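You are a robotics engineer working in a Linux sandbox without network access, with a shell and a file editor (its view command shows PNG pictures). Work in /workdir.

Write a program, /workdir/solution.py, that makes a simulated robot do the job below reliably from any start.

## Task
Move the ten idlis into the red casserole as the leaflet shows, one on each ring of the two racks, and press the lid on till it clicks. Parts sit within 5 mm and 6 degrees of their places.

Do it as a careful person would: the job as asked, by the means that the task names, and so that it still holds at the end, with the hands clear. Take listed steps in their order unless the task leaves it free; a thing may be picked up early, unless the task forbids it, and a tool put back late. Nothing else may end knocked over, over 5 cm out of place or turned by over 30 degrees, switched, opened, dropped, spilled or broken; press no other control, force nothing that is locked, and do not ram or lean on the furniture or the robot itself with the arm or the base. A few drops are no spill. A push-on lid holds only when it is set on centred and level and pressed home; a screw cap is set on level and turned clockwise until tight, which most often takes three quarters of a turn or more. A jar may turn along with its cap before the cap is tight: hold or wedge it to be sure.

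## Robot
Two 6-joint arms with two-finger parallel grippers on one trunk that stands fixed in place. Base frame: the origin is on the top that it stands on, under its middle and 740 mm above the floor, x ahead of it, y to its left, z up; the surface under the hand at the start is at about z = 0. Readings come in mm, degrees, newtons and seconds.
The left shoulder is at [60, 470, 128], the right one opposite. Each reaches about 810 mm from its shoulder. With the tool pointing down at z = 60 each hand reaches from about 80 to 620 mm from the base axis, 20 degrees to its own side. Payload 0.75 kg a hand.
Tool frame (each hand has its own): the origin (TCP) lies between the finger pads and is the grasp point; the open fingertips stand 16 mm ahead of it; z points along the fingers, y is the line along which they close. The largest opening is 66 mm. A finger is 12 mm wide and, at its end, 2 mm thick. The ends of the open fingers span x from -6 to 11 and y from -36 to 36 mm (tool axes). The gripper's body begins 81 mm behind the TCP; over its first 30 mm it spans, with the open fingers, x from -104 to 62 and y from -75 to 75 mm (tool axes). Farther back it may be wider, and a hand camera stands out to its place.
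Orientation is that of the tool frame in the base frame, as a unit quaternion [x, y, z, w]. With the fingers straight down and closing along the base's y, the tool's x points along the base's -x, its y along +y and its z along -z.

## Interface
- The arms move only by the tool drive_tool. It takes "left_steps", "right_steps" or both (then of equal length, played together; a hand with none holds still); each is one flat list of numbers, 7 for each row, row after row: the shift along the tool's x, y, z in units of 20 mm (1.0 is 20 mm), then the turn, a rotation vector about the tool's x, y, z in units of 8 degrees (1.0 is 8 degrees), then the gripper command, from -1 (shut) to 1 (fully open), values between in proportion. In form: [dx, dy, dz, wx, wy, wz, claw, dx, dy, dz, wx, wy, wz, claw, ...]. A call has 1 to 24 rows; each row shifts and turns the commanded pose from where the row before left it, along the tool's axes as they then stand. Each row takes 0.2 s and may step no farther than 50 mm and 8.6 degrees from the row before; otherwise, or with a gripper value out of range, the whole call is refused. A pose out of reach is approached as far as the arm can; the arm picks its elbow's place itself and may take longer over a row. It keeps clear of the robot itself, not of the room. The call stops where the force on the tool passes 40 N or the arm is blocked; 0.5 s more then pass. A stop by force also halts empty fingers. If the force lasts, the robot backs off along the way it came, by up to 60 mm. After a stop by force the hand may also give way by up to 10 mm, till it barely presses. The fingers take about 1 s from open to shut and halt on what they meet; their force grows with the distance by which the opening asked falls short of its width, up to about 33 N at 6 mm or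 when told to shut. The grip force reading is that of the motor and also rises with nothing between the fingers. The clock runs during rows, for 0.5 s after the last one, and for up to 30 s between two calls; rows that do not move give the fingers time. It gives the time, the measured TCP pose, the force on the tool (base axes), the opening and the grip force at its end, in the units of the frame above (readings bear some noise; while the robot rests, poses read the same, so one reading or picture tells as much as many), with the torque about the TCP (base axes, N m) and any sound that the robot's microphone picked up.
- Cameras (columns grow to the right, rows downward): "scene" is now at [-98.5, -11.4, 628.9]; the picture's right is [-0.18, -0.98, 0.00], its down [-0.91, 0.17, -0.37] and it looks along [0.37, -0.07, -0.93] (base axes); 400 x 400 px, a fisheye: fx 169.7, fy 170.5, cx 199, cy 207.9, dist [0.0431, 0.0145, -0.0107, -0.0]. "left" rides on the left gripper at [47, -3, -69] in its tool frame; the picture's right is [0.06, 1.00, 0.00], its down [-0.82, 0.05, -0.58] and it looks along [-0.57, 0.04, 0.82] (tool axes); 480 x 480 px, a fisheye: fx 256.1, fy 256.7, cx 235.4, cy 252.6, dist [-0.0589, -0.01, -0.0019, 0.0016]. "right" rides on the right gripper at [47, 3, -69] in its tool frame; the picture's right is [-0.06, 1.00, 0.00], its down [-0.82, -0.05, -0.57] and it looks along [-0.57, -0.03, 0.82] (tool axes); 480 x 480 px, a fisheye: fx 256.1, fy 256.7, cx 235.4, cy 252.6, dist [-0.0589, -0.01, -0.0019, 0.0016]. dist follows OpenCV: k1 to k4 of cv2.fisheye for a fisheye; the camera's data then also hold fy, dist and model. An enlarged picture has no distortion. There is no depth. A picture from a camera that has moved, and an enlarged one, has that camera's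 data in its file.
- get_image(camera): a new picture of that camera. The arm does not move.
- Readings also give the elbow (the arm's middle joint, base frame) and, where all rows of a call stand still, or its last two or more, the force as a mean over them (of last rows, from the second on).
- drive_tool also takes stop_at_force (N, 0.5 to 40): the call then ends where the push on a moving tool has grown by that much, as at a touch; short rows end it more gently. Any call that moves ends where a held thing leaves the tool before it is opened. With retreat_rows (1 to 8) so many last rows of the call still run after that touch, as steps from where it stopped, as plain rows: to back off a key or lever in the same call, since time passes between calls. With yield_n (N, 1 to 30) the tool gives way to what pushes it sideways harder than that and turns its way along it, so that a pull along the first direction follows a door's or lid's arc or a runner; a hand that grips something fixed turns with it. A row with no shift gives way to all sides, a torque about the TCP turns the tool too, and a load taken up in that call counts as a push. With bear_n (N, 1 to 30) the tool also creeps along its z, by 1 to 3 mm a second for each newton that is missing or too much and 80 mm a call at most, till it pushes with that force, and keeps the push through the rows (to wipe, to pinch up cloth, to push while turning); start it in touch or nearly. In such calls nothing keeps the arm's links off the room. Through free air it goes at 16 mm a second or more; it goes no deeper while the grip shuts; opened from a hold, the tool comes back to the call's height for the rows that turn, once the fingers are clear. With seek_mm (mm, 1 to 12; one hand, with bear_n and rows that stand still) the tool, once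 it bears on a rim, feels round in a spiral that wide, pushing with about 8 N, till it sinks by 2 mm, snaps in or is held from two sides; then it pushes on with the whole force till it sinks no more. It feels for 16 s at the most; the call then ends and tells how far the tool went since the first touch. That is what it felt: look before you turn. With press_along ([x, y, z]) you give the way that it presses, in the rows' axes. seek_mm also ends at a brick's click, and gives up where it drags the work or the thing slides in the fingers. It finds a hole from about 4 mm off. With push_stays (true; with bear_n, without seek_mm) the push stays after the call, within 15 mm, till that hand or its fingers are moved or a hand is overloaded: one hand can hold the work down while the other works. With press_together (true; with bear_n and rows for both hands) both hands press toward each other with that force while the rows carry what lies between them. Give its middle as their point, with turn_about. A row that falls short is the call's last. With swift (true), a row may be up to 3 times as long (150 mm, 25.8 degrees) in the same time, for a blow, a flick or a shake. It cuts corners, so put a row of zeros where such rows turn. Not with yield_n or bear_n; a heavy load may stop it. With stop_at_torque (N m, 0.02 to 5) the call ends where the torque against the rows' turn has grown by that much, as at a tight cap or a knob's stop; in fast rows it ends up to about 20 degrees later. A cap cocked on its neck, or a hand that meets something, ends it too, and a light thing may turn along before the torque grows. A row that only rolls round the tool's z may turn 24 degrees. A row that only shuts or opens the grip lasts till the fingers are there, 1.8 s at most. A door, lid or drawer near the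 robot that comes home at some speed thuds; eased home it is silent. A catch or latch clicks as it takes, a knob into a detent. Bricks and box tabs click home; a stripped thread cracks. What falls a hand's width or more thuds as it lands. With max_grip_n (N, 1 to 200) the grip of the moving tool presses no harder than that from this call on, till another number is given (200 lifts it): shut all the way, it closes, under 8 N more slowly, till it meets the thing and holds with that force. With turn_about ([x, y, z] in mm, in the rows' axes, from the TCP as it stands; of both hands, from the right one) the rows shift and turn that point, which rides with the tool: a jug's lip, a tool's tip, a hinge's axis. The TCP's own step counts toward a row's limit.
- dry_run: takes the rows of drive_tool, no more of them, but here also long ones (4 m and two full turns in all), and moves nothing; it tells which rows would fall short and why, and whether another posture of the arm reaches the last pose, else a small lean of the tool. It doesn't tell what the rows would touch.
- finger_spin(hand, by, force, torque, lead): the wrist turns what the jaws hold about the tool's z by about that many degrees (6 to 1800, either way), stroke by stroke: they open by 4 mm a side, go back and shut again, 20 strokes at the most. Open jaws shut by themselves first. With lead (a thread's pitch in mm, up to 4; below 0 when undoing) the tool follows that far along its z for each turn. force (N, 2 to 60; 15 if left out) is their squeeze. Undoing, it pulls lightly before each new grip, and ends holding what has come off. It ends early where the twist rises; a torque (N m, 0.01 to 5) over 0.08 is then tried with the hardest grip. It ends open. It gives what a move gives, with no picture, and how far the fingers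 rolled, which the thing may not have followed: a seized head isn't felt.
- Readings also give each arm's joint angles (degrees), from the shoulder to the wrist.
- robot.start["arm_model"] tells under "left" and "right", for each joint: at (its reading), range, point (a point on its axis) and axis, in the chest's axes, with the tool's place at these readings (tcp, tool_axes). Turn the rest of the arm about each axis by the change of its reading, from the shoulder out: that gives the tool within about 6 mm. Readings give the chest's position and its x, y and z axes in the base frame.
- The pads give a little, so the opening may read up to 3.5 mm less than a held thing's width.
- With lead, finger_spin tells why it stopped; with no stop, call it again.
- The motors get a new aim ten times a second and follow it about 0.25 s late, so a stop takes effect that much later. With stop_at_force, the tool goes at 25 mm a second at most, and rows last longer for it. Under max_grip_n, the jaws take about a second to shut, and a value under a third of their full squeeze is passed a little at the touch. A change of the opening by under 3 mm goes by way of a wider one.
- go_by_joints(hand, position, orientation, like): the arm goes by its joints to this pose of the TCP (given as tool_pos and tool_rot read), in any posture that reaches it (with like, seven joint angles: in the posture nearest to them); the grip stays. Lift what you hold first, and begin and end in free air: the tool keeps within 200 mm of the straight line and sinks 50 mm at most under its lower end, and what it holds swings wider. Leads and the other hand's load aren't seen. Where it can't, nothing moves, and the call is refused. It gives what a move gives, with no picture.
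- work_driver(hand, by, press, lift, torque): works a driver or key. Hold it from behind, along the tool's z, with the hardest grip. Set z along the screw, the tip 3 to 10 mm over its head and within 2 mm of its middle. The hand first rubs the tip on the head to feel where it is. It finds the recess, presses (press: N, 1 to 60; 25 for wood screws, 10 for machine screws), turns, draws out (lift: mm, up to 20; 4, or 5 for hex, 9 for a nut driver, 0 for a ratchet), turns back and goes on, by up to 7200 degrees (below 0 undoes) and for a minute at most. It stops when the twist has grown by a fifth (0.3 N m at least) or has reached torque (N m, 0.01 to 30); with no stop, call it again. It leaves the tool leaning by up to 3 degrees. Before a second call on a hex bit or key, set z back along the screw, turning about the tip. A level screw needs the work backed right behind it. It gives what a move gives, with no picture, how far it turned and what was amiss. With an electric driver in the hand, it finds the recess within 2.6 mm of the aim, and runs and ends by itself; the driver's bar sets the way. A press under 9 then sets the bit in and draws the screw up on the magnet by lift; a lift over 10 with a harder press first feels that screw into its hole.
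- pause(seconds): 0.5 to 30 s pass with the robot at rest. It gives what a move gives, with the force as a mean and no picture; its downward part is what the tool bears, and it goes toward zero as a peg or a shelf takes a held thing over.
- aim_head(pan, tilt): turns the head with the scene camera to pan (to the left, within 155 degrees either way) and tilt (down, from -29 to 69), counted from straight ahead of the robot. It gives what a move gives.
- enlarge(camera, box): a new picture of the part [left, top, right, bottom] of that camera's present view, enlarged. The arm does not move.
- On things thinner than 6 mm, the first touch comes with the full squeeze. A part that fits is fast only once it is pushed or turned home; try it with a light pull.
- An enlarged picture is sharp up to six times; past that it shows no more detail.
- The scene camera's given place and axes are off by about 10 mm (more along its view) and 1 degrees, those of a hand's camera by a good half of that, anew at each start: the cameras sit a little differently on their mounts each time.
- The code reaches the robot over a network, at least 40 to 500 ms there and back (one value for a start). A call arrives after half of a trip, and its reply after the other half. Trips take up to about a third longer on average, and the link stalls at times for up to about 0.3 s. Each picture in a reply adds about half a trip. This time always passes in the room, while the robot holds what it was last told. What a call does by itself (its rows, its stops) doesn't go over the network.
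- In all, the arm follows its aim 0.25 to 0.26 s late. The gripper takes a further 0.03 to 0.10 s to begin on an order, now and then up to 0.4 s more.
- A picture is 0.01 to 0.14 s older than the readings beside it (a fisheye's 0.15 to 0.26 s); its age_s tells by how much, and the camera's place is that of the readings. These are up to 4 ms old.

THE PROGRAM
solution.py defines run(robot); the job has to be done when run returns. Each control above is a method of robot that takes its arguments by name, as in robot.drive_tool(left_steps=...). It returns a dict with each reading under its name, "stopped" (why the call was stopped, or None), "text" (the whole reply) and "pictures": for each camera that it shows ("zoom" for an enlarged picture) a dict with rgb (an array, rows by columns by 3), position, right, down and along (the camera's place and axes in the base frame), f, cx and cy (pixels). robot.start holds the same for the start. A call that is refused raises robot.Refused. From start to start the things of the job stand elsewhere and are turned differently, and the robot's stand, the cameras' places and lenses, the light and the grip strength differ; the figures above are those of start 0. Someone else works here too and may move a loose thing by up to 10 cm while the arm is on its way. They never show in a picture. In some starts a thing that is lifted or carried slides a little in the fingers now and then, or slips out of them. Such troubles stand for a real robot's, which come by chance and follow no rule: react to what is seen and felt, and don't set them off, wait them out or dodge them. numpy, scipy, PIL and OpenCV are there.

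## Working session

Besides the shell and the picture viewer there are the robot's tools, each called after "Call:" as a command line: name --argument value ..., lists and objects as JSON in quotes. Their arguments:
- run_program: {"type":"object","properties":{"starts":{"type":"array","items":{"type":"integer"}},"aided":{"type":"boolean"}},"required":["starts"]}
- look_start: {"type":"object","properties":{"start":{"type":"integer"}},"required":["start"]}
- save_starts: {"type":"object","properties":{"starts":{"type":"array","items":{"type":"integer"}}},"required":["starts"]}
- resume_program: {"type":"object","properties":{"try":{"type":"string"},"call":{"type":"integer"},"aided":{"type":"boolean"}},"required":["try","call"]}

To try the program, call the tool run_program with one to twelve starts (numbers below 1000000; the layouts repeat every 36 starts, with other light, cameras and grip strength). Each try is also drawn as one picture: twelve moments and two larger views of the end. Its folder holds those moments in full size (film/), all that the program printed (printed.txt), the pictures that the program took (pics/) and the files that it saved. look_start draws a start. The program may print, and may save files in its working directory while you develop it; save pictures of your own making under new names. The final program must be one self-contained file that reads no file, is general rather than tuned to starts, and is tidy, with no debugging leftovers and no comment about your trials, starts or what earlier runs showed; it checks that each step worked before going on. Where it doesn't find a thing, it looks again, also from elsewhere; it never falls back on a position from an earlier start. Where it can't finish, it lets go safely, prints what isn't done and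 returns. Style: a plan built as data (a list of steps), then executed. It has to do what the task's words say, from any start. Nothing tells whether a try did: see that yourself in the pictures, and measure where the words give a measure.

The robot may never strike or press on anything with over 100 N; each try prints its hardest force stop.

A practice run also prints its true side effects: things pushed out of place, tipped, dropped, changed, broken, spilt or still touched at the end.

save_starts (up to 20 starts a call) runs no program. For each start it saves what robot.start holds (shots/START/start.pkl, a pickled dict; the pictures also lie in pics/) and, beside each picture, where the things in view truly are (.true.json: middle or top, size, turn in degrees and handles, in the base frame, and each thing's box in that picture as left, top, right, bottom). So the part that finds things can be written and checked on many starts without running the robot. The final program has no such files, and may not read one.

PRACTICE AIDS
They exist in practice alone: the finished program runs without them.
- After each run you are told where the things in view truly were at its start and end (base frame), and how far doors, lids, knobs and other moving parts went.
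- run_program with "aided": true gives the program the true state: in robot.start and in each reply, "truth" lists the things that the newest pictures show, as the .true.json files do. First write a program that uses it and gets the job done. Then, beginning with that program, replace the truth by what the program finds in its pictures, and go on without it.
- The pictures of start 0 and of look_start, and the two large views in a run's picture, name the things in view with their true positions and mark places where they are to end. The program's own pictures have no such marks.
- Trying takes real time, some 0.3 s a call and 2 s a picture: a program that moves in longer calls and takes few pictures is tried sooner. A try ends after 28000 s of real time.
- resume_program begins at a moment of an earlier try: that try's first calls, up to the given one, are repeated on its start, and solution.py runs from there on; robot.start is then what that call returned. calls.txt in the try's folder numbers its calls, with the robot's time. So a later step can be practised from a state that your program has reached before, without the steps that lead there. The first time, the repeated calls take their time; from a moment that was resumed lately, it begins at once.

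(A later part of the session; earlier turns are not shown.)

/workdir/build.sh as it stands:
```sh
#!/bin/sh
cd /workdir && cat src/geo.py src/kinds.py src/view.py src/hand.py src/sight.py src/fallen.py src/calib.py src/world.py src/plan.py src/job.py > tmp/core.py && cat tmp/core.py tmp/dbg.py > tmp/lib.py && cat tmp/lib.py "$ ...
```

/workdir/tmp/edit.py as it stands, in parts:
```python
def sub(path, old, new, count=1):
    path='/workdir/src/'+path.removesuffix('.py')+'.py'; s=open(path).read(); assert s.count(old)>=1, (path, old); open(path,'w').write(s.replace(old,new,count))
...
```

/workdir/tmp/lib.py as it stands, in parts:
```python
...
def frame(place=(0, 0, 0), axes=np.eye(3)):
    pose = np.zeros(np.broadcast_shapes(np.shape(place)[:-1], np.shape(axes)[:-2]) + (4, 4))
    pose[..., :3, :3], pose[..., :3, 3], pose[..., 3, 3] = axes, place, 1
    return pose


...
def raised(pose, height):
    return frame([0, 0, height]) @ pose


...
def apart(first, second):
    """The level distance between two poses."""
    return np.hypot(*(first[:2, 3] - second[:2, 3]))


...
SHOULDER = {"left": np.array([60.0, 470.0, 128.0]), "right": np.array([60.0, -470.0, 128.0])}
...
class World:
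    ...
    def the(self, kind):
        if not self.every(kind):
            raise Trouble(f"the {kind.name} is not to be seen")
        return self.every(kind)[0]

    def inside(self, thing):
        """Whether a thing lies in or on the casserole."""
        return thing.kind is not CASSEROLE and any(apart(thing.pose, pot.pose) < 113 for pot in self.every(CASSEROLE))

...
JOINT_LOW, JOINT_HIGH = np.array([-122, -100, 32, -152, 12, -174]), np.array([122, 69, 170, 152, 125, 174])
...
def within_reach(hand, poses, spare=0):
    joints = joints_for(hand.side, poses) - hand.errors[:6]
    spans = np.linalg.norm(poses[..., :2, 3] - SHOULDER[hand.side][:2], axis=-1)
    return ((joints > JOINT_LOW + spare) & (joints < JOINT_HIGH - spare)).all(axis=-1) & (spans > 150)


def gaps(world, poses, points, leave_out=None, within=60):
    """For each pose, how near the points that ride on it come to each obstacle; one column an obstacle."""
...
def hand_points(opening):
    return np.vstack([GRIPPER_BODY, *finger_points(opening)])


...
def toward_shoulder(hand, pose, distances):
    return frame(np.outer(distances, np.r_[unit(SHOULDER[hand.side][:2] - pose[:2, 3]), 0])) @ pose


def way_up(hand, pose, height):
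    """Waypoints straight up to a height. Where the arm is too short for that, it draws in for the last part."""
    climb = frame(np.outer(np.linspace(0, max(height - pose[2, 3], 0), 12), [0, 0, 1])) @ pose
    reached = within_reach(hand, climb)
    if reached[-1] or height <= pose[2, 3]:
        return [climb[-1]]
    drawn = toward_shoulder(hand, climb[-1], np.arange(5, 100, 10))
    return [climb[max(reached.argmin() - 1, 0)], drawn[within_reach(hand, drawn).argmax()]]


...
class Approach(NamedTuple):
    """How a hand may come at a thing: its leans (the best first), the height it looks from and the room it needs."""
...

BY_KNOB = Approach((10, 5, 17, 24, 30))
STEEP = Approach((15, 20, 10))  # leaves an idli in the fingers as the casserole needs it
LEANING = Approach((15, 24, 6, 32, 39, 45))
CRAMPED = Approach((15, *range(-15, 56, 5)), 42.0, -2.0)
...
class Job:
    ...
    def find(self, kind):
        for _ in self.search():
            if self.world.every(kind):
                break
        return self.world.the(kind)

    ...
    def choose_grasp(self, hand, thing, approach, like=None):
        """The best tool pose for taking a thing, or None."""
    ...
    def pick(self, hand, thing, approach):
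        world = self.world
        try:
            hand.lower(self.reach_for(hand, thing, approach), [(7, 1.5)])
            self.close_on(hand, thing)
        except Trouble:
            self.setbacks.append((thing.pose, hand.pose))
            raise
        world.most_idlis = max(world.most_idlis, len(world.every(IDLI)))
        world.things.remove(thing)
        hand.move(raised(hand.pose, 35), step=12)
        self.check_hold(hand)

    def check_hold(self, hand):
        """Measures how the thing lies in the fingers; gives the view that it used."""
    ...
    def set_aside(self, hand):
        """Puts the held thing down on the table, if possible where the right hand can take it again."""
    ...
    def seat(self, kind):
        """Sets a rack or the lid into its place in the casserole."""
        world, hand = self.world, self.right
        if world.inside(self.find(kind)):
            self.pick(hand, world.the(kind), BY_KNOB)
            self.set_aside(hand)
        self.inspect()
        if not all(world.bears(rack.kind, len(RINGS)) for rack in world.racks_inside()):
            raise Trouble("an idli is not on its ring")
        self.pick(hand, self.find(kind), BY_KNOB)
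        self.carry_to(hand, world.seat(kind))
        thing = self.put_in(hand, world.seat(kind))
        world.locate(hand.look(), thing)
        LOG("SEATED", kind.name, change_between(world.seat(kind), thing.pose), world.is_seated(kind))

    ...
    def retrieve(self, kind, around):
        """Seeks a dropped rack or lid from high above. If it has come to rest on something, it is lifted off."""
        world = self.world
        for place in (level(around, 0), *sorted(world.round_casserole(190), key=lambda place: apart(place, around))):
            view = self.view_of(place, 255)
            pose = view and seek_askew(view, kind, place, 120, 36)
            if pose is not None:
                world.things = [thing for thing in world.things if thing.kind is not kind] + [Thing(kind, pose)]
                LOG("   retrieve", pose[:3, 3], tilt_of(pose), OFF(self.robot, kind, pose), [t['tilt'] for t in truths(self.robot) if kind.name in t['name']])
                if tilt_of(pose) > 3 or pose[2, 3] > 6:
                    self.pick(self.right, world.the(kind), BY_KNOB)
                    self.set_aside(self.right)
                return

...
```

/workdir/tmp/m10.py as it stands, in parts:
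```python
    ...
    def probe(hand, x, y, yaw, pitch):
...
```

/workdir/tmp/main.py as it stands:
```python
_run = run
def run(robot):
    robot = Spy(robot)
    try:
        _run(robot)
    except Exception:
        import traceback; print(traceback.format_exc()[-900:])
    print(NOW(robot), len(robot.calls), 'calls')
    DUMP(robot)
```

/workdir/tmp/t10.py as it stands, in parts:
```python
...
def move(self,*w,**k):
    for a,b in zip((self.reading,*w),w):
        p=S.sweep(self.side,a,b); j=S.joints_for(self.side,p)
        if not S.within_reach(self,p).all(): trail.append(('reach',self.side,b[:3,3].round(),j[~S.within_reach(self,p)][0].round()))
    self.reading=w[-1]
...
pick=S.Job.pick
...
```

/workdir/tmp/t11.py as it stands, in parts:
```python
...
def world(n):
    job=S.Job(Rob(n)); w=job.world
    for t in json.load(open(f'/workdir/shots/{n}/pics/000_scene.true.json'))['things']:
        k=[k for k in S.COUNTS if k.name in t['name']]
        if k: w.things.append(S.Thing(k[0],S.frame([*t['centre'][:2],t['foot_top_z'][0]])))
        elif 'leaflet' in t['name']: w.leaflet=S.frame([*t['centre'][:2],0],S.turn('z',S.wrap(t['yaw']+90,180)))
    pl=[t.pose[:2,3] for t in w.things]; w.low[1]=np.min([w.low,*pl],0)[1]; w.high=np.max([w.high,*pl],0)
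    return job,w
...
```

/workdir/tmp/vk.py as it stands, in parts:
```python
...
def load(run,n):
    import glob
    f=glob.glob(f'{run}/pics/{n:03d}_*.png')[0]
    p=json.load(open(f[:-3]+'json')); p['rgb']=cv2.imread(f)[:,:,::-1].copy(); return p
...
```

```bash
cd /workdir; cat > tmp/an14.py <<'E'
import pickle,re,sys; sys.path.insert(0,'tmp')
from lib import *
out=pickle.load(open('runs/028_start83/probe.pkl','rb'))
T={}
class W: things=[]; leaflet=None; high=np.array([700,520.])
for side,x,y,yaw,pitch,low,n,t in out:
    r=round(np.hypot(x-60,y+470))
    m=re.findall(r'short by ([\d.]+)',t)
    g=gaps(W,np.array([raised(low,h) for h in (0,30,60)]),hand_points(66))[:,3:].min()
    T[yaw,pitch,r]=('ok' if 'every row' in t else ('b' if 'body' in t else 'j')+str(round(float(m[0]))) if m else t[:20])+f'/{g:.0f}'
for yaw in sorted({k[0] for k in T}):
    for p in (-15,-5,5,17,30,45):
        row=[T.get((yaw,p,r),'') for r in (90,105,120,135,150)]
        if any(row): print(f'{yaw:5d} {p:4d}',*[f'{c:>10}' for c in row])
E
python tmp/an14.py
```

```text
 -165  -15                                     b21/-92     b7/-86
 -165   -5    b21/-97    b17/-98    b16/-96    b24/-84    b20/-71
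 -165    5    b21/-85    b16/-84    b15/-84    b27/-71     ok/-56
 -165   17    b21/-70    b16/-65    b14/-64     ok/-49     ok/-34
 -165   30                                                  ok/-6
 -140  -15               b21/-81    b17/-75    b16/-62    b29/-47
 -140   -5    b37/-75    b21/-66    b16/-55    b16/-43    b24/-31
 -140    5    b36/-69    b20/-59    b16/-50    b15/-40    b16/-29
 -140   17    b31/-68    b19/-59    b16/-48    b14/-35    b15/-21
 -140   30    b29/-54    b19/-49    b16/-35    b14/-20      ok/-5
 -140   45    b27/-39    b20/-25    b18/-10      b15/5      ok/19
  -90  -15    b12/-88    b34/-73    b18/-58    b18/-43    b18/-28
  -90   -5    b10/-88    b26/-73    b16/-58    b16/-43    b16/-28
  -90    5     b6/-87    b21/-72    b16/-58    b16/-43    b16/-28
  -90   17    b20/-87    b25/-73    b18/-58    b18/-43    b18/-28
  -90   30    b30/-82     b5/-69    b17/-56    b17/-41    b17/-27
  -90   45    b52/-72    b20/-58    b17/-44    b17/-31    b17/-19
  -40  -15    b20/-49    b17/-36    b17/-24    b16/-10      b12/4
  -40   -5    b19/-57    b17/-45    b16/-32    b16/-18     b13/-4
  -40    5    b29/-68    b19/-58    b16/-47    b16/-35    b23/-22
  -40   17               b35/-77    b17/-71    b17/-58    b29/-44
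  -40   30                                     b26/-79    b33/-64
  -20  -15    b20/-55    b18/-40    b16/-25     ok/-10       ok/5
  -20   -5    b19/-67    b16/-52    b16/-37    b22/-23      ok/-8
  -20    5    b19/-79    b16/-65    b16/-51    b21/-36    b16/-21
  -20   17                          b18/-65    b29/-52    b32/-38
    0  -15    b17/-54    b17/-39     ok/-24      ok/-9       ok/6
    0   -5    b18/-67    b16/-52    b23/-37     ok/-22      ok/-7
    0    5    b16/-80    b16/-67    b25/-52    b14/-37     ok/-22
    0   17                                     b29/-57     b6/-42
   20  -15    b22/-55    b17/-40    b15/-25     ok/-10       ok/5
   20   -5    b21/-67    b16/-52    b15/-37    b14/-23      ok/-8
   20    5    b21/-79    b16/-65    b16/-51     b6/-36    b10/-21
   20   17                          b17/-65    b21/-52    b27/-38
   40  -15    b29/-49    b20/-36    b18/-24    b15/-10       ok/4
   40   -5    b34/-57    b20/-45    b16/-32    b15/-18     b23/-4
   40    5    b36/-68    b21/-58    b16/-47    b16/-35    b14/-22
   40   17               b21/-77    b16/-71    b16/-58    b23/-44
   40   30                                     b13/-79    b29/-64
   90  -15    b18/-88    b25/-73    b17/-58    b17/-43    b16/-28
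   90   -5     b6/-88    b21/-73    b16/-58    b16/-43    b15/-28
   90    5     b8/-87    b25/-72    b16/-58    b16/-43    b16/-28
   90   17    b11/-87    b32/-73    b16/-58    b16/-43    b16/-28
   90   30     b9/-82    b29/-69    b17/-56    b17/-41    b17/-27
   90   45    b53/-72    b29/-58    b17/-44    b17/-31    b16/-19
  140  -15               b40/-81    b17/-75    b17/-62    b32/-47
  140   -5    b35/-75    b19/-66    b16/-55    b16/-43    b28/-31
  140    5    b25/-69    b17/-59    b16/-50    b16/-40    b23/-29
  140   17    b26/-68    b17/-59    b17/-48    b16/-35    b11/-21
  140   30    b30/-54    b17/-49    b17/-35    b16/-20      ok/-5
  140   45    b30/-39    b18/-25    b16/-10      b17/5      ok/19
  165  -15                                     b24/-92    b10/-86
  165   -5    b22/-97    b19/-98    b17/-96    b25/-84    b24/-71
  165    5    b19/-85    b17/-84    b17/-84    b12/-71     ok/-56
  165   17    b19/-70    b18/-65    b17/-64     ok/-49     ok/-34
  165   30                                                  ok/-6
```

```bash
cd /workdir; ls shots | wc -l; ls shots/0 shots/0/pics; python - <<'E'
import json,glob,numpy as np
rows=[]
for s in range(36):
    fs=glob.glob(f'shots/{s}/**/*scene*.true.json',recursive=True)
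    if not fs: continue
    t=json.load(open(fs[0]))
    if isinstance(t,dict): t=[x for v in t.values() if isinstance(v,list) for x in v]
    d={}
    for x in t:
        c=np.array(x['centre'][:2]); n=x['name']
        d.setdefault(n,[]).append((round(np.hypot(c[0]-60,c[1]+470)),round(np.hypot(c[0]-60,c[1]-470)),round(np.hypot(*c))))
    print(s,{k:tuple(int(z) for z in np.min(v,axis=0)) if 'idli' in k else int(v[0][0]) for k,v in d.items() if 'plate' not in k})
E
grep -h "not where it was\|casserole has been" runs/02[02]_*/log.txt | awk '{$1="";print}' | sort | uniq -c
```

```text
36
shots/0:
pics
start.pkl

shots/0/pics:
000_left.json
000_left.png
000_left.true.json
000_right.json
000_right.png
000_right.true.json
000_scene.json
000_scene.png
000_scene.true.json
0 {'red casserole': 387, 'small rack': 264, 'small idli': (577, 244, 216), 'large rack': 545, 'red lid': 301}
1 {'red casserole': 470, 'small rack': 241, 'small idli': (488, 271, 144), 'large rack': 494, 'red lid': 303}
2 {'red casserole': 432, 'small rack': 208, 'small idli': (454, 245, 105), 'large rack': 530, 'red lid': 288}
3 {'red casserole': 407, 'small rack': 198, 'small idli': (407, 293, 160), 'large rack': 503, 'red lid': 339}
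4 {'red casserole': 467, 'small rack': 287, 'small idli': (618, 282, 244), 'large rack': 566, 'red lid': 313, 'leaflet': 670}
5 {'red casserole': 439, 'small rack': 282, 'small idli': (543, 309, 150), 'large rack': 537, 'red lid': 288}
6 {'red casserole': 358, 'small rack': 205, 'small idli': (458, 277, 112), 'large rack': 561, 'red lid': 304}
7 {'red casserole': 470, 'small rack': 251, 'small idli': (446, 294, 101), 'large rack': 551, 'red lid': 299}
8 {'red casserole': 469, 'small rack': 263, 'small idli': (507, 263, 169), 'large rack': 537, 'red lid': 280}
9 {'red casserole': 414, 'small rack': 278, 'small idli': (570, 230, 182), 'large rack': 544, 'red lid': 238}
10 {'red casserole': 456, 'small rack': 219, 'small idli': (377, 237, 121), 'large rack': 481, 'red lid': 264}
11 {'red casserole': 432, 'small rack': 192, 'small idli': (360, 269, 196), 'large rack': 575, 'red lid': 319}
12 {'red casserole': 467, 'small rack': 229, 'small idli': (319, 307, 145), 'large rack': 559, 'red lid': 257}
13 {'red casserole': 510, 'small rack': 211, 'small idli': (536, 160, 148), 'large rack': 577, 'red lid': 284, 'leaflet': 690}
14 {'red casserole': 432, 'small rack': 243, 'small idli': (279, 255, 156), 'large rack': 597, 'red lid': 317}
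15 {'red casserole': 451, 'small rack': 280, 'small idli': (443, 331, 147), 'large rack': 548, 'red lid': 289}
16 {'red casserole': 420, 'small rack': 282, 'small idli': (462, 318, 118), 'large rack': 517, 'red lid': 303}
17 {'red casserole': 510, 'small rack': 188, 'small idli': (349, 204, 136), 'large rack': 401, 'red lid': 397}
18 {'red casserole': 434, 'small rack': 233, 'small idli': (391, 248, 154), 'large rack': 538, 'red lid': 275}
19 {'red casserole': 501, 'small rack': 219, 'small idli': (641, 202, 224), 'large rack': 534, 'red lid': 237}
20 {'red casserole': 376, 'small rack': 268, 'small idli': (514, 280, 130), 'large rack': 550, 'red lid': 306}
21 {'red casserole': 467, 'small rack': 296, 'small idli': (558, 182, 166), 'large rack': 545, 'red lid': 275}
22 {'red casserole': 446, 'small rack': 233, 'small idli': (470, 226, 108), 'large rack': 571, 'red lid': 325, 'leaflet': 643}
23 {'red casserole': 537, 'small rack': 310, 'small idli': (469, 192, 98), 'large rack': 545, 'red lid': 244}
24 {'red casserole': 432, 'small rack': 222, 'small idli': (412, 284, 144), 'large rack': 574, 'red lid': 310}
25 {'red casserole': 454, 'small rack': 202, 'small idli': (257, 265, 139), 'large rack': 502, 'red lid': 299}
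26 {'red casserole': 432, 'small rack': 210, 'small idli': (502, 288, 136), 'large rack': 576, 'red lid': 323}
27 {'red casserole': 432, 'small rack': 279, 'small idli': (349, 242, 183), 'large rack': 547, 'red lid': 276, 'leaflet': 695}
28 {'red casserole': 524, 'small rack': 322, 'small idli': (460, 248, 118), 'large rack': 542, 'red lid': 214}
29 {'red casserole': 448, 'small rack': 227, 'small idli': (359, 355, 165), 'large rack': 553, 'red lid': 341}
30 {'red casserole': 449, 'small rack': 179, 'small idli': (378, 291, 104), 'large rack': 526, 'red lid': 342}
31 {'red casserole': 529, 'small rack': 226, 'small idli': (528, 292, 163), 'large rack': 549, 'red lid': 270}
32 {'red casserole': 457, 'small rack': 282, 'small idli': (402, 323, 153), 'large rack': 559, 'red lid': 278, 'leaflet': 666}
33 {'red casserole': 432, 'small rack': 242, 'small idli': (469, 288, 153), 'large rack': 501, 'red lid': 295}
34 {'red casserole': 432, 'small rack': 267, 'small idli': (386, 266, 158), 'large rack': 549, 'red lid': 248}
35 {'red casserole': 474, 'small rack': 299, 'small idli': (475, 278, 162), 'large rack': 539, 'red lid': 224}
     11  TROUBLE the idli is not where it was
      1  TROUBLE the small rack is not where it was
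```

```bash
cd /workdir/tmp; cat edit.py; python - <<'E'
from edit import *
sub('plan', """    spans = np.linalg.norm(poses[..., :2, 3] - SHOULDER[hand.side][:2], axis=-1)
    return ((joints > JOINT_LOW + spare) & (joints < JOINT_HIGH - spare)).all(axis=-1) & (spans > 150)
""", """    tip = poses[..., :2, 3] - SHOULDER[hand.side][:2]
    spans = np.linalg.norm([tip, tip - 110 * poses[..., :2, 2]], axis=-1).max(axis=0)
    return ((joints > JOINT_LOW + spare) & (joints < JOINT_HIGH - spare)).all(axis=-1) & (spans > 150)
""")
sub('plan', """def way_up(hand, pose, height):""", """def lift_off(hand):
    \"\"\"Waypoints that raise the held thing a little. If it lies against the shoulder, it is first drawn clear of it.\"\"\"
    overlap = 90 + hand.held.kind.radius - apart(hand.pose, frame(SHOULDER[hand.side]))
    if overlap < 15:
        return [raised(hand.pose, 35)]
    drawn = toward_shoulder(hand, raised(hand.pose, 3), [0, -overlap])
    return [*drawn, raised(drawn[-1], 32)]


def way_up(hand, pose, height):""")
sub('job', """        hand.move(raised(hand.pose, 35), step=12)
        self.check_hold(hand)""", """        hand.move(*lift_off(hand), step=12)
        self.check_hold(hand)""")
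sub('job', """BY_KNOB = Approach((10, 5, 17, 24, 30))
""", """BY_KNOB = Approach((10, 5, 17, 24, 30))
BY_KNOB_CRAMPED = Approach((10, *range(-35, 46, 5)), least_gap=-2.0)
""")
sub('job', """        if world.inside(self.find(kind)):
            self.pick(hand, world.the(kind), BY_KNOB)
            self.set_aside(hand)
""", """        if world.inside(self.find(kind)) or self.choose_grasp(hand, world.the(kind), BY_KNOB) is None:
            self.pick(hand, world.the(kind), BY_KNOB_CRAMPED)
            self.set_aside(hand)
""")
sub('job', """                    self.pick(self.right, world.the(kind), BY_KNOB)""", """                    self.pick(self.right, world.the(kind), BY_KNOB_CRAMPED)""")
E
cd ..; ./build.sh tmp/main.py; cat tmp/t10.py
```

```text
def sub(path, old, new, count=1):
    path='/workdir/src/'+path.removesuffix('.py')+'.py'; s=open(path).read(); assert s.count(old)>=1, (path, old); open(path,'w').write(s.replace(old,new,count))
def span(path, start, end, new):
    path='/workdir/src/'+path.removesuffix('.py')+'.py'; s=open(path).read(); a=s.index(start); b=s.index(end,a) if end else len(s); open(path,'w').write(s[:a]+new+s[b:])
from replay import *
import json, time
os.makedirs('rp',exist_ok=True); os.chdir('rp')
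S=load('/workdir/tmp/lib.py'); np=S.np
S.LOG=lambda *a:None; S.OFF=lambda *a:''
class Rob:
    Refused=Refused
    def __init__(s,n): s.start=pickle.load(open(f'/workdir/shots/{n}/start.pkl','rb'))
trail=[]
def move(self,*w,**k):
    for a,b in zip((self.reading,*w),w):
        p=S.sweep(self.side,a,b); j=S.joints_for(self.side,p)
        if not S.within_reach(self,p).all(): trail.append(('reach',self.side,b[:3,3].round(),j[~S.within_reach(self,p)][0].round()))
    self.reading=w[-1]
S.Hand.move=move
S.Hand.start_afresh=lambda self,r:(setattr(self,'reading',r),setattr(self,'in_step',True))
def so(self,o,**k): self.opening=o; self.width=o or 50
S.Hand.set_opening=so; S.Hand.grips=lambda s,k:True
class V: pass
def look(self): v=V(); v.tool=self.pose; return v
S.Hand.look=look
S.Hand.press=lambda s,f:s.sounds.append('snap')
S.World.locate=lambda s,v,t:None; S.World.look_into=lambda s,v:None; S.World.casserole_moved=lambda s:False
S.World.survey=lambda s,v:None; S.Head.look=lambda s:None; S.World.take_in=lambda *a:[]
S.follow=lambda v,k,p,s:p; S.slid=lambda v,k,p,h:p; S.World.follow_rack=lambda *a:list(range(5)); S.Hand.back_off=lambda s,h:setattr(s,'reading',S.raised(s.reading,h))
S.fit_rack=lambda v,p,s,r=0:S.Fit(p,None,1,1); S.bare_rings=lambda f:list(range(5))
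pick=S.Job.pick
def pk(self,hand,thing,p):
    pick(self,hand,thing,p); hand.width=thing.kind.grasp_width; picks.append(f'{hand.side[0]}{S.tilt_of(hand.pose):.0f}')
S.Job.pick=pk
lg=S.Job.let_go
def letgo(self,hand,h):
    t=lg(self,hand,h); t.pose=S.raised(t.pose,-1.5); return t
S.Job.let_go=letgo
for n in map(int,sys.argv[1:]):
    t0=time.time(); job=S.Job(Rob(n)); w=job.world; picks=[]; trail.clear()
    w.calibrated=True
    for t in json.load(open(f'/workdir/shots/{n}/pics/000_scene.true.json'))['things']:
        k=[k for k in S.COUNTS if k.name in t['name']]
        if k: w.things.append(S.Thing(k[0],S.frame([*t['centre'][:2],t['foot_top_z'][0]],S.turn('z',t['yaw'] if k[0] in S.RACKS else 0))))
        elif 'leaflet' in t['name']: w.leaflet=S.frame([*t['centre'][:2],0],S.turn('z',S.wrap(t['yaw']+90,180)))
    if w.leaflet is None:
        for side in ('left','right'):
            for t in json.load(open(f'/workdir/shots/{n}/pics/000_{side}.true.json'))['things']:
                if 'leaflet' in t['name']: w.leaflet=S.frame([*t['centre'][:2],0],S.turn('z',S.wrap(t['yaw']+90,180)))
    if w.leaflet is None:
        picks.append('est')
        v=S.View(job.robot.start['pictures']['scene']); w.leaflet=S.find_leaflet(v)
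    pl=[t.pose[:2,3] for t in w.things]; w.low[1]=np.min([w.low,*pl],0)[1]; w.high=np.max([w.high,*pl],0)
    for h in w.hands: h.start_afresh(h.rest)
    cnt=len(w.every(S.IDLI)); fails=0
    while S.undone(w) and fails<3:
        st=S.undone(w)[0]
        if st.action is S.Job.lay_idli and not w.outside(S.IDLI): print('   out of idlis'); break
        try: st.action(job,*st.details)
        except S.Trouble as e:
            print('  ',st.title,e,[t.pose[:3,3] for t in w.outside(S.IDLI)][:2]); fails+=2
            for h in w.hands:
                if h.held: print('     held at',h.pose[:3,3].round(),S.joints_for(h.side,h.pose).round()); h.held=None; h.reading=h.rest
    print(n,cnt,w.leaflet is not None,' '.join(picks),len(S.undone(w)),f'{time.time()-t0:.0f}s',trail[:2],flush=True)
```

Call:
run_program --starts '[83,86,87,88,89,90,91,92,93,94,95,96]' --aided true

```text
start 83: the program ran to its end; ended at 972 s after 515 calls; force stops 0; side effects: none; picture: runs/029_start83/film.png
truly, at the start (base frame, mm): red casserole middle [350.0, -150.0, 45.0], turned -90.0 degrees; small rack middle [238.0, -397.0, 16.0], turned -91.0 degrees; small idli middle [154.0, -122.0, 12.0], turned 88.0 degrees; small idli middle [241.0, 271.0, 12.0], turned -85.0 degrees; small idli middle [137.0, 174.0, 12.0], turned -53.0 degrees; small idli middle [476.0, 81.0, 12.0], turned -159.0 degrees; small idli middle [525.0, -234.0, 12.0], turned 62.0 degrees; large rack middle [633.0, -516.0, 16.0], turned -4.0 degrees; small idli middle [343.0, 289.0, 12.0], turned -161.0 degrees; small idli middle [618.0, 381.0, 12.0], turned 152.0 degrees; small idli middle [402.0, 400.0, 12.0], turned -112.0 degrees; small idli middle [642.0, 203.0, 12.0], turned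 -103.0 degrees; small idli middle [527.0, -27.0, 12.0], turned 88.0 degrees; red lid middle [312.0, -665.0, 27.0], turned -96.0 degrees; muslin-lined steamer plate middle [315.0, 105.0, 17.0], turned -90.0 degrees; muslin-lined steamer plate middle [505.0, 235.0, 17.0], turned -90.0 degrees
truly, at the end (base frame, mm): red casserole middle [300.0, -170.0, 45.0], turned -91.0 degrees; large rack middle [302.0, -169.0, 62.0], turned 53.0 degrees; small idli middle [252.0, -130.0, 63.0], turned 108.0 degrees; small idli middle [322.0, -228.0, 63.0], turned 8.0 degrees; red lid middle [300.0, -170.0, 110.0], turned -6.0 degrees; muslin-lined steamer plate middle [505.0, 235.0, 17.0], turned -90.0 degrees; muslin-lined steamer plate middle [315.0, 105.0, 17.0], turned -90.0 degrees
While trying to find the things and calibrate the arms: the casserole has been moved
t=972 515 calls

start 86: the program ran to its end; ended at 825 s after 486 calls; force stops 0; side effects: none; picture: runs/029_start86/film.png
truly, at the start (base frame, mm): red casserole middle [350.0, -150.0, 45.0], turned -90.0 degrees; small rack middle [292.0, -399.0, 16.0], turned -88.0 degrees; small idli middle [100.0, 120.0, 12.0], turned 172.0 degrees; small idli middle [156.0, 21.0, 12.0], turned -19.0 degrees; small idli middle [244.0, 274.0, 12.0], turned 1.0 degrees; small idli middle [424.0, 27.0, 12.0], turned -161.0 degrees; small idli middle [170.0, -214.0, 12.0], turned 153.0 degrees; large rack middle [647.0, -577.0, 16.0], turned 98.0 degrees; small idli middle [660.0, 113.0, 12.0], turned 88.0 degrees; small idli middle [296.0, 374.0, 12.0], turned 73.0 degrees; small idli middle [518.0, 65.0, 12.0], turned 39.0 degrees; small idli middle [686.0, 284.0, 12.0], turned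 -30.0 degrees; small idli middle [567.0, 372.0, 12.0], turned 122.0 degrees; red lid middle [286.0, -693.0, 27.0], turned -143.0 degrees; muslin-lined steamer plate middle [315.0, 105.0, 17.0], turned -90.0 degrees; muslin-lined steamer plate middle [505.0, 235.0, 17.0], turned -90.0 degrees
truly, at the end (base frame, mm): red casserole middle [350.0, -150.0, 45.0], turned -90.0 degrees; large rack middle [351.0, -151.0, 62.0], turned 126.0 degrees; small idli middle [300.0, -187.0, 63.0], turned 66.0 degrees; small idli middle [301.0, -113.0, 63.0], turned -52.0 degrees; small idli middle [415.0, -152.0, 63.0], turned 83.0 degrees; red lid middle [350.0, -150.0, 109.0], turned -47.0 degrees; muslin-lined steamer plate middle [505.0, 235.0, 17.0], turned -90.0 degrees; leaflet middle [603.0, -212.0, 133.0], turned -92.0 degrees; muslin-lined steamer plate middle [315.0, 105.0, 17.0], turned -90.0 degrees
t=825 486 calls

start 87: the program ran to its end; ended at 889 s after 538 calls; force stops 0; side effects: none; picture: runs/029_start87/film.png
truly, at the start (base frame, mm): red casserole middle [366.0, -139.0, 45.0], turned 3.0 degrees; small rack middle [329.0, -391.0, 16.0], turned -91.0 degrees; small idli middle [376.0, 105.0, 17.0], turned -90.0 degrees; small idli middle [126.0, 135.0, 12.0], turned -61.0 degrees; small idli middle [266.0, 141.0, 17.0], turned 44.0 degrees; small idli middle [143.0, -35.0, 12.0], turned -168.0 degrees; small idli middle [334.0, 47.0, 17.0], turned 178.0 degrees; large rack middle [605.0, -525.0, 16.0], turned 53.0 degrees; small idli middle [661.0, 146.0, 12.0], turned 25.0 degrees; small idli middle [489.0, 67.0, 12.0], turned -87.0 degrees; small idli middle [546.0, 384.0, 12.0], turned 127.0 degrees; small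 idli middle [343.0, 298.0, 12.0], turned 163.0 degrees; small idli middle [664.0, 267.0, 12.0], turned -13.0 degrees; red lid middle [260.0, -679.0, 27.0], turned -19.0 degrees; muslin-lined steamer plate middle [315.0, 105.0, 17.0], turned -90.0 degrees; leaflet middle [646.0, -139.0, 133.0], turned -86.0 degrees
truly, at the end (base frame, mm): red casserole middle [366.0, -139.0, 45.0], turned 3.0 degrees; large rack middle [368.0, -137.0, 62.0], turned 125.0 degrees; small idli middle [317.0, -100.0, 63.0], turned -155.0 degrees; small idli middle [317.0, -173.0, 63.0], turned -166.0 degrees; small idli middle [428.0, -140.0, 63.0], turned -168.0 degrees; red lid middle [366.0, -139.0, 110.0], turned 77.0 degrees; muslin-lined steamer plate middle [505.0, 235.0, 17.0], turned -90.0 degrees; muslin-lined steamer plate middle [317.0, 105.0, 17.0], turned -91.0 degrees
While trying to lay idli 3 of 5 on the large rack: the idli is not where it was
t=889 538 calls

start 88: the program ran to its end; ended at 993 s after 515 calls; force stops 0; side effects: none; picture: runs/029_start88/film.png
truly, at the start (base frame, mm): red casserole middle [336.0, -153.0, 45.0], turned -91.0 degrees; small rack middle [337.0, -418.0, 16.0], turned -93.0 degrees; small idli middle [376.0, 105.0, 17.0], turned -90.0 degrees; small idli middle [295.0, 256.0, 12.0], turned 153.0 degrees; small idli middle [92.0, 74.0, 12.0], turned 47.0 degrees; small idli middle [136.0, -14.0, 12.0], turned -70.0 degrees; small idli middle [334.0, 47.0, 17.0], turned 178.0 degrees; large rack middle [571.0, -546.0, 16.0], turned 90.0 degrees; small idli middle [666.0, 145.0, 12.0], turned -132.0 degrees; small idli middle [514.0, -41.0, 12.0], turned -77.0 degrees; small idli middle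 [382.0, 393.0, 12.0], turned -121.0 degrees; small idli middle [456.0, 199.0, 17.0], turned 86.0 degrees; small idli middle [677.0, 245.0, 12.0], turned -62.0 degrees; red lid middle [276.0, -683.0, 27.0], turned -81.0 degrees; muslin-lined steamer plate middle [315.0, 105.0, 17.0], turned -90.0 degrees; muslin-lined steamer plate middle [505.0, 235.0, 17.0], turned -90.0 degrees
truly, at the end (base frame, mm): red casserole middle [336.0, -153.0, 45.0], turned -91.0 degrees; large rack middle [335.0, -154.0, 62.0], turned 126.0 degrees; small idli middle [284.0, -191.0, 63.0], turned -114.0 degrees; small idli middle [284.0, -116.0, 63.0], turned -9.0 degrees; small idli middle [354.0, -216.0, 63.0], turned -29.0 degrees; red lid middle [336.0, -153.0, 109.0], turned 16.0 degrees; muslin-lined steamer plate middle [505.0, 233.0, 17.0], turned -89.0 degrees; muslin-lined steamer plate middle [315.0, 105.0, 17.0], turned -90.0 degrees
While trying to set the large rack on the casserole's ledge: the large rack has slipped out of the right hand
While trying to set the large rack on the casserole's ledge: the right arm was held up (stopped in row 1 (right hand): the held thing left the tool; the commanded pose is now the measured one)
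While trying to lay idli 2 of 5 on the large rack: the left arm was held up (stopped in row 3 (left hand): the held thing left the tool; the commanded pose is now the measured one)
t=992 515 calls

start 89: the program ran to its end; ended at 882 s after 469 calls; force stops 0; side effects: none; picture: runs/029_start89/film.png
truly, at the start (base frame, mm): red casserole middle [350.0, -50.0, 45.0], turned -90.0 degrees; small rack middle [139.0, -299.0, 16.0], turned -172.0 degrees; small idli middle [186.0, 57.0, 12.0], turned 91.0 degrees; small idli middle [289.0, 395.0, 12.0], turned 83.0 degrees; small idli middle [195.0, 317.0, 12.0], turned -18.0 degrees; small idli middle [144.0, -131.0, 12.0], turned 76.0 degrees; small idli middle [86.0, 106.0, 12.0], turned 4.0 degrees; large rack middle [426.0, -307.0, 16.0], turned -93.0 degrees; small idli middle [394.0, 491.0, 12.0], turned 2.0 degrees; small idli middle [693.0, 445.0, 12.0], turned -91.0 degrees; small idli middle [715.0, 241.0, 12.0], turned 21.0 degrees; small idli middle [468.0, 156.0, 12.0], turned 21.0 degrees; small idli middle [524.0, 277.0, 17.0], turned 153.0 degrees; red lid middle [433.0, -606.0, 27.0], turned 149.0 degrees; muslin-lined steamer plate middle [315.0, 205.0, 17.0], turned -90.0 degrees; muslin-lined steamer plate middle [505.0, 335.0, 17.0], turned -90.0 degrees
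truly, at the end (base frame, mm): red casserole middle [350.0, -50.0, 45.0], turned -90.0 degrees; small idli middle [299.0, -12.0, 63.0], turned -14.0 degrees; large rack middle [351.0, -49.0, 62.0], turned -89.0 degrees; small idli middle [413.0, -48.0, 63.0], turned 22.0 degrees; small idli middle [300.0, -87.0, 63.0], turned 159.0 degrees; red lid middle [350.0, -50.0, 109.0], turned -133.0 degrees; muslin-lined steamer plate middle [505.0, 335.0, 17.0], turned -90.0 degrees; muslin-lined steamer plate middle [315.0, 205.0, 17.0], turned -90.0 degrees
t=882 469 calls

start 90: the program ran to its end; ended at 979 s after 587 calls; force stops 0; side effects: none; picture: runs/029_start90/film.png
truly, at the start (base frame, mm): red casserole middle [362.0, -159.0, 45.0], turned -93.0 degrees; small rack middle [289.0, -427.0, 16.0], turned -89.0 degrees; small idli middle [376.0, 105.0, 17.0], turned -90.0 degrees; small idli middle [456.0, 38.0, 12.0], turned 4.0 degrees; small idli middle [128.0, -85.0, 12.0], turned 156.0 degrees; small idli middle [109.0, 139.0, 12.0], turned -94.0 degrees; small idli middle [220.0, 251.0, 12.0], turned -10.0 degrees; large rack middle [596.0, -517.0, 16.0], turned -90.0 degrees; small idli middle [681.0, 124.0, 12.0], turned -75.0 degrees; small idli middle [545.0, 374.0, 12.0], turned -76.0 degrees; small idli middle [456.0, 270.0, 17.0], turned 19.0 degrees; small idli middle [279.0, 354.0, 12.0], turned -47.0 degrees; small idli middle [691.0, 235.0, 12.0], turned -147.0 degrees; red lid middle [232.0, -684.0, 27.0], turned 87.0 degrees; muslin-lined steamer plate middle [315.0, 105.0, 17.0], turned -90.0 degrees; muslin-lined steamer plate middle [505.0, 235.0, 17.0], turned -90.0 degrees
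truly, at the end (base frame, mm): red casserole middle [314.0, -135.0, 45.0], turned -93.0 degrees; large rack middle [312.0, -137.0, 62.0], turned -18.0 degrees; small idli middle [262.0, -174.0, 63.0], turned -45.0 degrees; small idli middle [261.0, -100.0, 63.0], turned -130.0 degrees; small idli middle [333.0, -198.0, 63.0], turned 110.0 degrees; red lid middle [314.0, -135.0, 109.0], turned -171.0 degrees; muslin-lined steamer plate middle [504.0, 232.0, 17.0], turned -89.0 degrees; muslin-lined steamer plate middle [315.0, 105.0, 17.0], turned -90.0 degrees
While trying to find the things and calibrate the arms: the casserole has been moved
While trying to lay idli 4 of 5 on the small rack: the left hand does not get down to its place
While trying to set the large rack on the casserole's ledge: the right arm was held up (stopped in row 8 (right hand): the held thing left the tool; the commanded pose is now the measured one)
While trying to lay idli 2 of 5 on the large rack: the left arm was held up (stopped in row 4 (left hand): the held thing left the tool; the commanded pose is now the measured one)
t=979 587 calls

start 91: the program ran to its end; ended at 1218 s after 704 calls; force stops 0; side effects: none; picture: runs/029_start91/film.png
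truly, at the start (base frame, mm): red casserole middle [346.0, -59.0, 45.0], turned -91.0 degrees; small rack middle [83.0, -252.0, 16.0], turned -168.0 degrees; small idli middle [501.0, 190.0, 12.0], turned -10.0 degrees; small idli middle [334.0, 262.0, 17.0], turned -23.0 degrees; small idli middle [154.0, 291.0, 12.0], turned -5.0 degrees; small idli middle [152.0, 164.0, 12.0], turned 175.0 degrees; small idli middle [334.0, 147.0, 17.0], turned 178.0 degrees; large rack middle [592.0, -421.0, 16.0], turned -92.0 degrees; small idli middle [517.0, 111.0, 12.0], turned -101.0 degrees; small idli middle [671.0, 235.0, 12.0], turned 20.0 degrees; small idli middle [545.0, 449.0, 14.0], turned 0.0 degrees; small idli middle [273.0, 352.0, 12.0], turned 124.0 degrees; small idli middle [631.0, 384.0, 12.0], turned 110.0 degrees; red lid middle [272.0, -577.0, 27.0], turned -97.0 degrees; muslin-lined steamer plate middle [315.0, 205.0, 17.0], turned -90.0 degrees; muslin-lined steamer plate middle [505.0, 335.0, 17.0], turned -90.0 degrees
truly, at the end (base frame, mm): red casserole middle [429.0, -64.0, 45.0], turned -90.0 degrees; small idli middle [376.0, -95.0, 63.0], turned -162.0 degrees; large rack middle [430.0, -62.0, 62.0], turned -22.0 degrees; small idli middle [383.0, -22.0, 63.0], turned 15.0 degrees; small idli middle [494.0, -67.0, 63.0], turned -121.0 degrees; red lid middle [429.0, -64.0, 109.0], turned -25.0 degrees; muslin-lined steamer plate middle [505.0, 335.0, 17.0], turned -90.0 degrees; muslin-lined steamer plate middle [315.0, 205.0, 17.0], turned -90.0 degrees
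While trying to find the things and calibrate the arms: the casserole has been moved
t=1218 704 calls

start 92: the program ran to its end; ended at 944 s after 521 calls; force stops 0; side effects: none; picture: runs/029_start92/film.png
truly, at the start (base frame, mm): red casserole middle [261.0, -152.0, 45.0], turned -91.0 degrees; small rack middle [321.0, -409.0, 16.0], turned -96.0 degrees; small idli middle [238.0, 254.0, 12.0], turned 79.0 degrees; small idli middle [124.0, 40.0, 12.0], turned 159.0 degrees; small idli middle [266.0, 141.0, 17.0], turned 44.0 degrees; small idli middle [232.0, 18.0, 14.0], turned 98.0 degrees; small idli middle [334.0, 47.0, 17.0], turned 178.0 degrees; large rack middle [609.0, -507.0, 16.0], turned -101.0 degrees; small idli middle [728.0, 213.0, 12.0], turned -12.0 degrees; small idli middle [524.0, 292.0, 17.0], turned -48.0 degrees; small idli middle [354.0, 301.0, 12.0], turned 127.0 degrees; small idli middle [571.0, 411.0, 12.0], turned -150.0 degrees; small idli middle [491.0, -38.0, 12.0], turned 36.0 degrees; red lid middle [281.0, -681.0, 27.0], turned -87.0 degrees; muslin-lined steamer plate middle [315.0, 105.0, 17.0], turned -90.0 degrees; muslin-lined steamer plate middle [505.0, 235.0, 17.0], turned -90.0 degrees
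truly, at the end (base frame, mm): red casserole middle [261.0, -152.0, 45.0], turned -91.0 degrees; large rack middle [260.0, -153.0, 62.0], turned -19.0 degrees; small idli middle [324.0, -155.0, 63.0], turned 135.0 degrees; small idli middle [209.0, -117.0, 63.0], turned 49.0 degrees; red lid middle [261.0, -153.0, 110.0], turned 15.0 degrees; muslin-lined steamer plate middle [505.0, 235.0, 17.0], turned -90.0 degrees; muslin-lined steamer plate middle [315.0, 105.0, 17.0], turned -90.0 degrees
While trying to set the small rack on the casserole's floor: the right arm was held up (stopped in row 7 (right hand): the held thing left the tool; the commanded pose is now the measured one)
While trying to lay idli 2 of 5 on the small rack: no ring of the small rack is free and within reach
While trying to lay idli 5 of 5 on the large rack: the idli is not where it was
t=944 521 calls

start 93: the program ran to its end; ended at 894 s after 544 calls; force stops 0; side effects: none; picture: runs/029_start93/film.png
truly, at the start (base frame, mm): red casserole middle [346.0, -101.0, 45.0], turned -93.0 degrees; small rack middle [339.0, -371.0, 16.0], turned -88.0 degrees; small idli middle [376.0, 155.0, 17.0], turned -90.0 degrees; small idli middle [334.0, 212.0, 17.0], turned -23.0 degrees; small idli middle [140.0, 306.0, 12.0], turned -21.0 degrees; small idli middle [145.0, 81.0, 12.0], turned -10.0 degrees; small idli middle [424.0, 81.0, 12.0], turned 92.0 degrees; large rack middle [603.0, -424.0, 16.0], turned 5.0 degrees; small idli middle [506.0, 84.0, 12.0], turned 141.0 degrees; small idli middle [335.0, 308.0, 12.0], turned 101.0 degrees; small idli middle [479.0, 402.0, 14.0], turned -101.0 degrees; small idli middle [456.0, 249.0, 17.0], turned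 86.0 degrees; small idli middle [682.0, 329.0, 12.0], turned -44.0 degrees; red lid middle [275.0, -642.0, 27.0], turned 90.0 degrees; muslin-lined steamer plate middle [315.0, 155.0, 17.0], turned -90.0 degrees; muslin-lined steamer plate middle [505.0, 285.0, 17.0], turned -90.0 degrees
truly, at the end (base frame, mm): red casserole middle [346.0, -101.0, 45.0], turned -93.0 degrees; large rack middle [347.0, -103.0, 62.0], turned 54.0 degrees; small idli middle [295.0, -65.0, 63.0], turned 68.0 degrees; small idli middle [295.0, -139.0, 63.0], turned 90.0 degrees; small idli middle [411.0, -102.0, 63.0], turned 111.0 degrees; red lid middle [346.0, -101.0, 109.0], turned -179.0 degrees; muslin-lined steamer plate middle [505.0, 285.0, 17.0], turned -90.0 degrees; muslin-lined steamer plate middle [315.0, 155.0, 17.0], turned -90.0 degrees
While trying to lay idli 1 of 5 on the small rack: the idli is not where it was
t=894 544 calls

start 94: the program ran to its end; ended at 842 s after 503 calls; force stops 0; side effects: none; picture: runs/029_start94/film.png
truly, at the start (base frame, mm): red casserole middle [366.0, -145.0, 45.0], turned -91.0 degrees; small rack middle [281.0, -395.0, 16.0], turned 84.0 degrees; small idli middle [376.0, 105.0, 17.0], turned -90.0 degrees; small idli middle [334.0, 162.0, 17.0], turned -23.0 degrees; small idli middle [164.0, 158.0, 12.0], turned -83.0 degrees; small idli middle [266.0, 69.0, 17.0], turned 111.0 degrees; small idli middle [108.0, -2.0, 12.0], turned -129.0 degrees; large rack middle [620.0, -581.0, 16.0], turned -102.0 degrees; small idli middle [224.0, 314.0, 12.0], turned -153.0 degrees; small idli middle [714.0, 298.0, 12.0], turned -79.0 degrees; small idli middle [529.0, 81.0, 12.0], turned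 -74.0 degrees; small idli middle [627.0, 129.0, 12.0], turned 155.0 degrees; small idli middle [387.0, 328.0, 12.0], turned 136.0 degrees; red lid middle [306.0, -683.0, 27.0], turned 3.0 degrees; muslin-lined steamer plate middle [315.0, 105.0, 17.0], turned -90.0 degrees; muslin-lined steamer plate middle [505.0, 235.0, 17.0], turned -90.0 degrees
truly, at the end (base frame, mm): red casserole middle [366.0, -145.0, 45.0], turned -91.0 degrees; large rack middle [366.0, -146.0, 62.0], turned -17.0 degrees; small idli middle [315.0, -108.0, 63.0], turned 143.0 degrees; small idli middle [432.0, -146.0, 63.0], turned 47.0 degrees; small idli middle [316.0, -183.0, 63.0], turned 150.0 degrees; red lid middle [366.0, -145.0, 109.0], turned 93.0 degrees; muslin-lined steamer plate middle [505.0, 235.0, 17.0], turned -90.0 degrees; muslin-lined steamer plate middle [315.0, 105.0, 17.0], turned -90.0 degrees
While trying to lay idli 2 of 5 on the large rack: the idli is not where it was
t=842 503 calls

start 95: the program ran to its end; ended at 615 s after 368 calls; force stops 0; side effects: hc idli9 is still touched; picture: runs/029_start95/film.png
truly, at the start (base frame, mm): red casserole middle [379.0, -38.0, 45.0], turned -93.0 degrees; small rack middle [328.0, -314.0, 16.0], turned -88.0 degrees; small idli middle [375.0, 205.0, 17.0], turned -90.0 degrees; small idli middle [196.0, 334.0, 12.0], turned -82.0 degrees; small idli middle [88.0, 131.0, 12.0], turned 24.0 degrees; small idli middle [266.0, 169.0, 17.0], turned 111.0 degrees; small idli middle [98.0, -3.0, 12.0], turned 156.0 degrees; large rack middle [598.0, -385.0, 16.0], turned -106.0 degrees; small idli middle [658.0, 300.0, 12.0], turned 106.0 degrees; small idli middle [295.0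, 380.0, 12.0], turned -177.0 degrees; small idli middle [343.0, 476.0, 12.0], turned 93.0 degrees; small idli middle [482.0, 154.0, 12.0], turned -90.0 degrees; small idli middle [387.0, 350.0, 14.0], turned -173.0 degrees; red lid middle [273.0, -588.0, 27.0], turned -84.0 degrees; muslin-lined steamer plate middle [315.0, 205.0, 17.0], turned -90.0 degrees; muslin-lined steamer plate middle [505.0, 335.0, 17.0], turned -90.0 degrees
truly, at the end (base frame, mm): red casserole middle [379.0, -38.0, 45.0], turned -93.0 degrees; small rack middle [377.0, -40.0, 26.0], turned -91.0 degrees; small idli middle [376.0, 204.0, 17.0], turned -90.0 degrees; small idli middle [326.0, -3.0, 27.0], turned 71.0 degrees; small idli middle [267.0, 168.0, 17.0], turned 111.0 degrees; small idli middle [98.0, -3.0, 12.0], turned 156.0 degrees; large rack middle [598.0, -385.0, 16.0], turned -106.0 degrees; small idli middle [658.0, 300.0, 12.0], turned 106.0 degrees; small idli middle [343.0, 476.0, 12.0], turned 93.0 degrees; small idli middle [482.0, 154.0, 12.0], turned -90.0 degrees; small idli middle [156.0, -104.0, 14.0], turned 112.0 degrees; red lid middle [273.0, -588.0, 27.0], turned -84.0 degrees; muslin-lined steamer plate middle [316.0, 204.0, 17.0], turned -90.0 degrees
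d does not get down to its place
While trying to lay idli 2 of 5 on the small rack: the left arm was held up (stopped in row 3 (left hand): the force on the tool changed by as much as was asked; the commanded pose now lies on the row's line, as far along as the tool got)
While trying to lay idli 2 of 5 on the small rack: the left arm was held up (stopped in row 3 (left hand): the force on the tool changed by as much as was asked; the commanded pose now lies on the row's line, as far along as the tool got)
While trying to lay idli 2 of 5 on the small rack: the left hand does not get down to its place
While trying to lay idli 2 of 5 on the small rack: the left hand does not get down to its place
While trying to lay idli 2 of 5 on the small rack: the left arm was held up (stopped in row 4 (left hand): the force on the tool changed by as much as was asked; the commanded pose now lies on the row's line, as far along as the tool got)
While trying to lay idli 2 of 5 on the small rack: the left hand does not get down to its place
While trying to lay idli 2 of 5 on the small rack: the left hand does not get down to its place
While trying to lay idli 2 of 5 on the small rack: the left hand does not get down to its place
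While trying to lay idli 2 of 5 on the small rack: the left hand does not get down to its place
While trying to lay idli 2 of 5 on the small rack: the left hand does not get down to its place
While trying to lay idli 2 of 5 on the small rack: the left hand does not get down to its place
While trying to lay idli 2 of 5 on the small rack: the left hand does not get down to its place
While clearing the hands: the left hand does not get down to its place
While clearing the hands: the left arm was held up (stopped in row 4 (left hand): the force on the tool changed by as much as was asked; the commanded pose now lies on the row's line, as far along as the tool got)
While clearing the hands: the left hand does not get down to its place
Not done: lay idli 2 of 5 on the small rack
Not done: lay idli 3 of 5 on the small rack
Not done: lay idli 4 of 5 on the small rack
Not done: lay idli 5 of 5 on the small rack
Not done: set the large rack on the casserole's ledge
Not done: lay idli 1 of 5 on the large rack
Not done: lay idli 2 of 5 on the large rack
Not done: lay idli 3 of 5 on the large rack
Not done: lay idli 4 of 5 on the large rack
Not done: lay idli 5 of 5 on the large rack
Not done: set the lid on
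Not done: press the lid till it clicks
t=615 368 calls

start 96: the program ran to its end; ended at 951 s after 560 calls; force stops 0; side effects: none; picture: runs/029_start96/film.png
truly, at the start (base frame, mm): red casserole middle [350.0, -150.0, 45.0], turned -90.0 degrees; small rack middle [268.0, -391.0, 16.0], turned -179.0 degrees; small idli middle [376.0, 105.0, 17.0], turned -90.0 degrees; small idli middle [326.0, 293.0, 12.0], turned 33.0 degrees; small idli middle [194.0, 220.0, 12.0], turned -171.0 degrees; small idli middle [148.0, 54.0, 12.0], turned 176.0 degrees; small idli middle [129.0, -64.0, 12.0], turned 99.0 degrees; large rack middle [632.0, -522.0, 16.0], turned 76.0 degrees; small idli middle [666.0, 222.0, 12.0], turned 130.0 degrees; small idli middle [469.0, 55.0, 12.0], turned 7.0 degrees; small idli middle [685.0, 340.0, 12.0], turned 4.0 degrees; small idli middle [488.0, 404.0, 12.0], turned 0.0 degrees; small idli middle [652.0, 136.0, 12.0], turned 108.0 degrees; red lid middle [296.0, -671.0, 27.0], turned -77.0 degrees; muslin-lined steamer plate middle [315.0, 105.0, 17.0], turned -90.0 degrees; muslin-lined steamer plate middle [505.0, 235.0, 17.0], turned -90.0 degrees
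truly, at the end (base frame, mm): red casserole middle [350.0, -150.0, 45.0], turned -90.0 degrees; small idli middle [299.0, -112.0, 63.0], turned -153.0 degrees; large rack middle [349.0, -150.0, 62.0], turned 126.0 degrees; small idli middle [410.0, -152.0, 63.0], turned -146.0 degrees; small idli middle [299.0, -186.0, 63.0], turned 73.0 degrees; red lid middle [350.0, -150.0, 109.0], turned 12.0 degrees; muslin-lined steamer plate middle [505.0, 235.0, 17.0], turned -90.0 degrees; muslin-lined steamer plate middle [315.0, 105.0, 17.0], turned -90.0 degrees
While trying to lay idli 4 of 5 on the small rack: the idli is not where it was
While trying to lay idli 5 of 5 on the large rack: the idli is not to be seen at its place on the rack
t=950 560 calls
```

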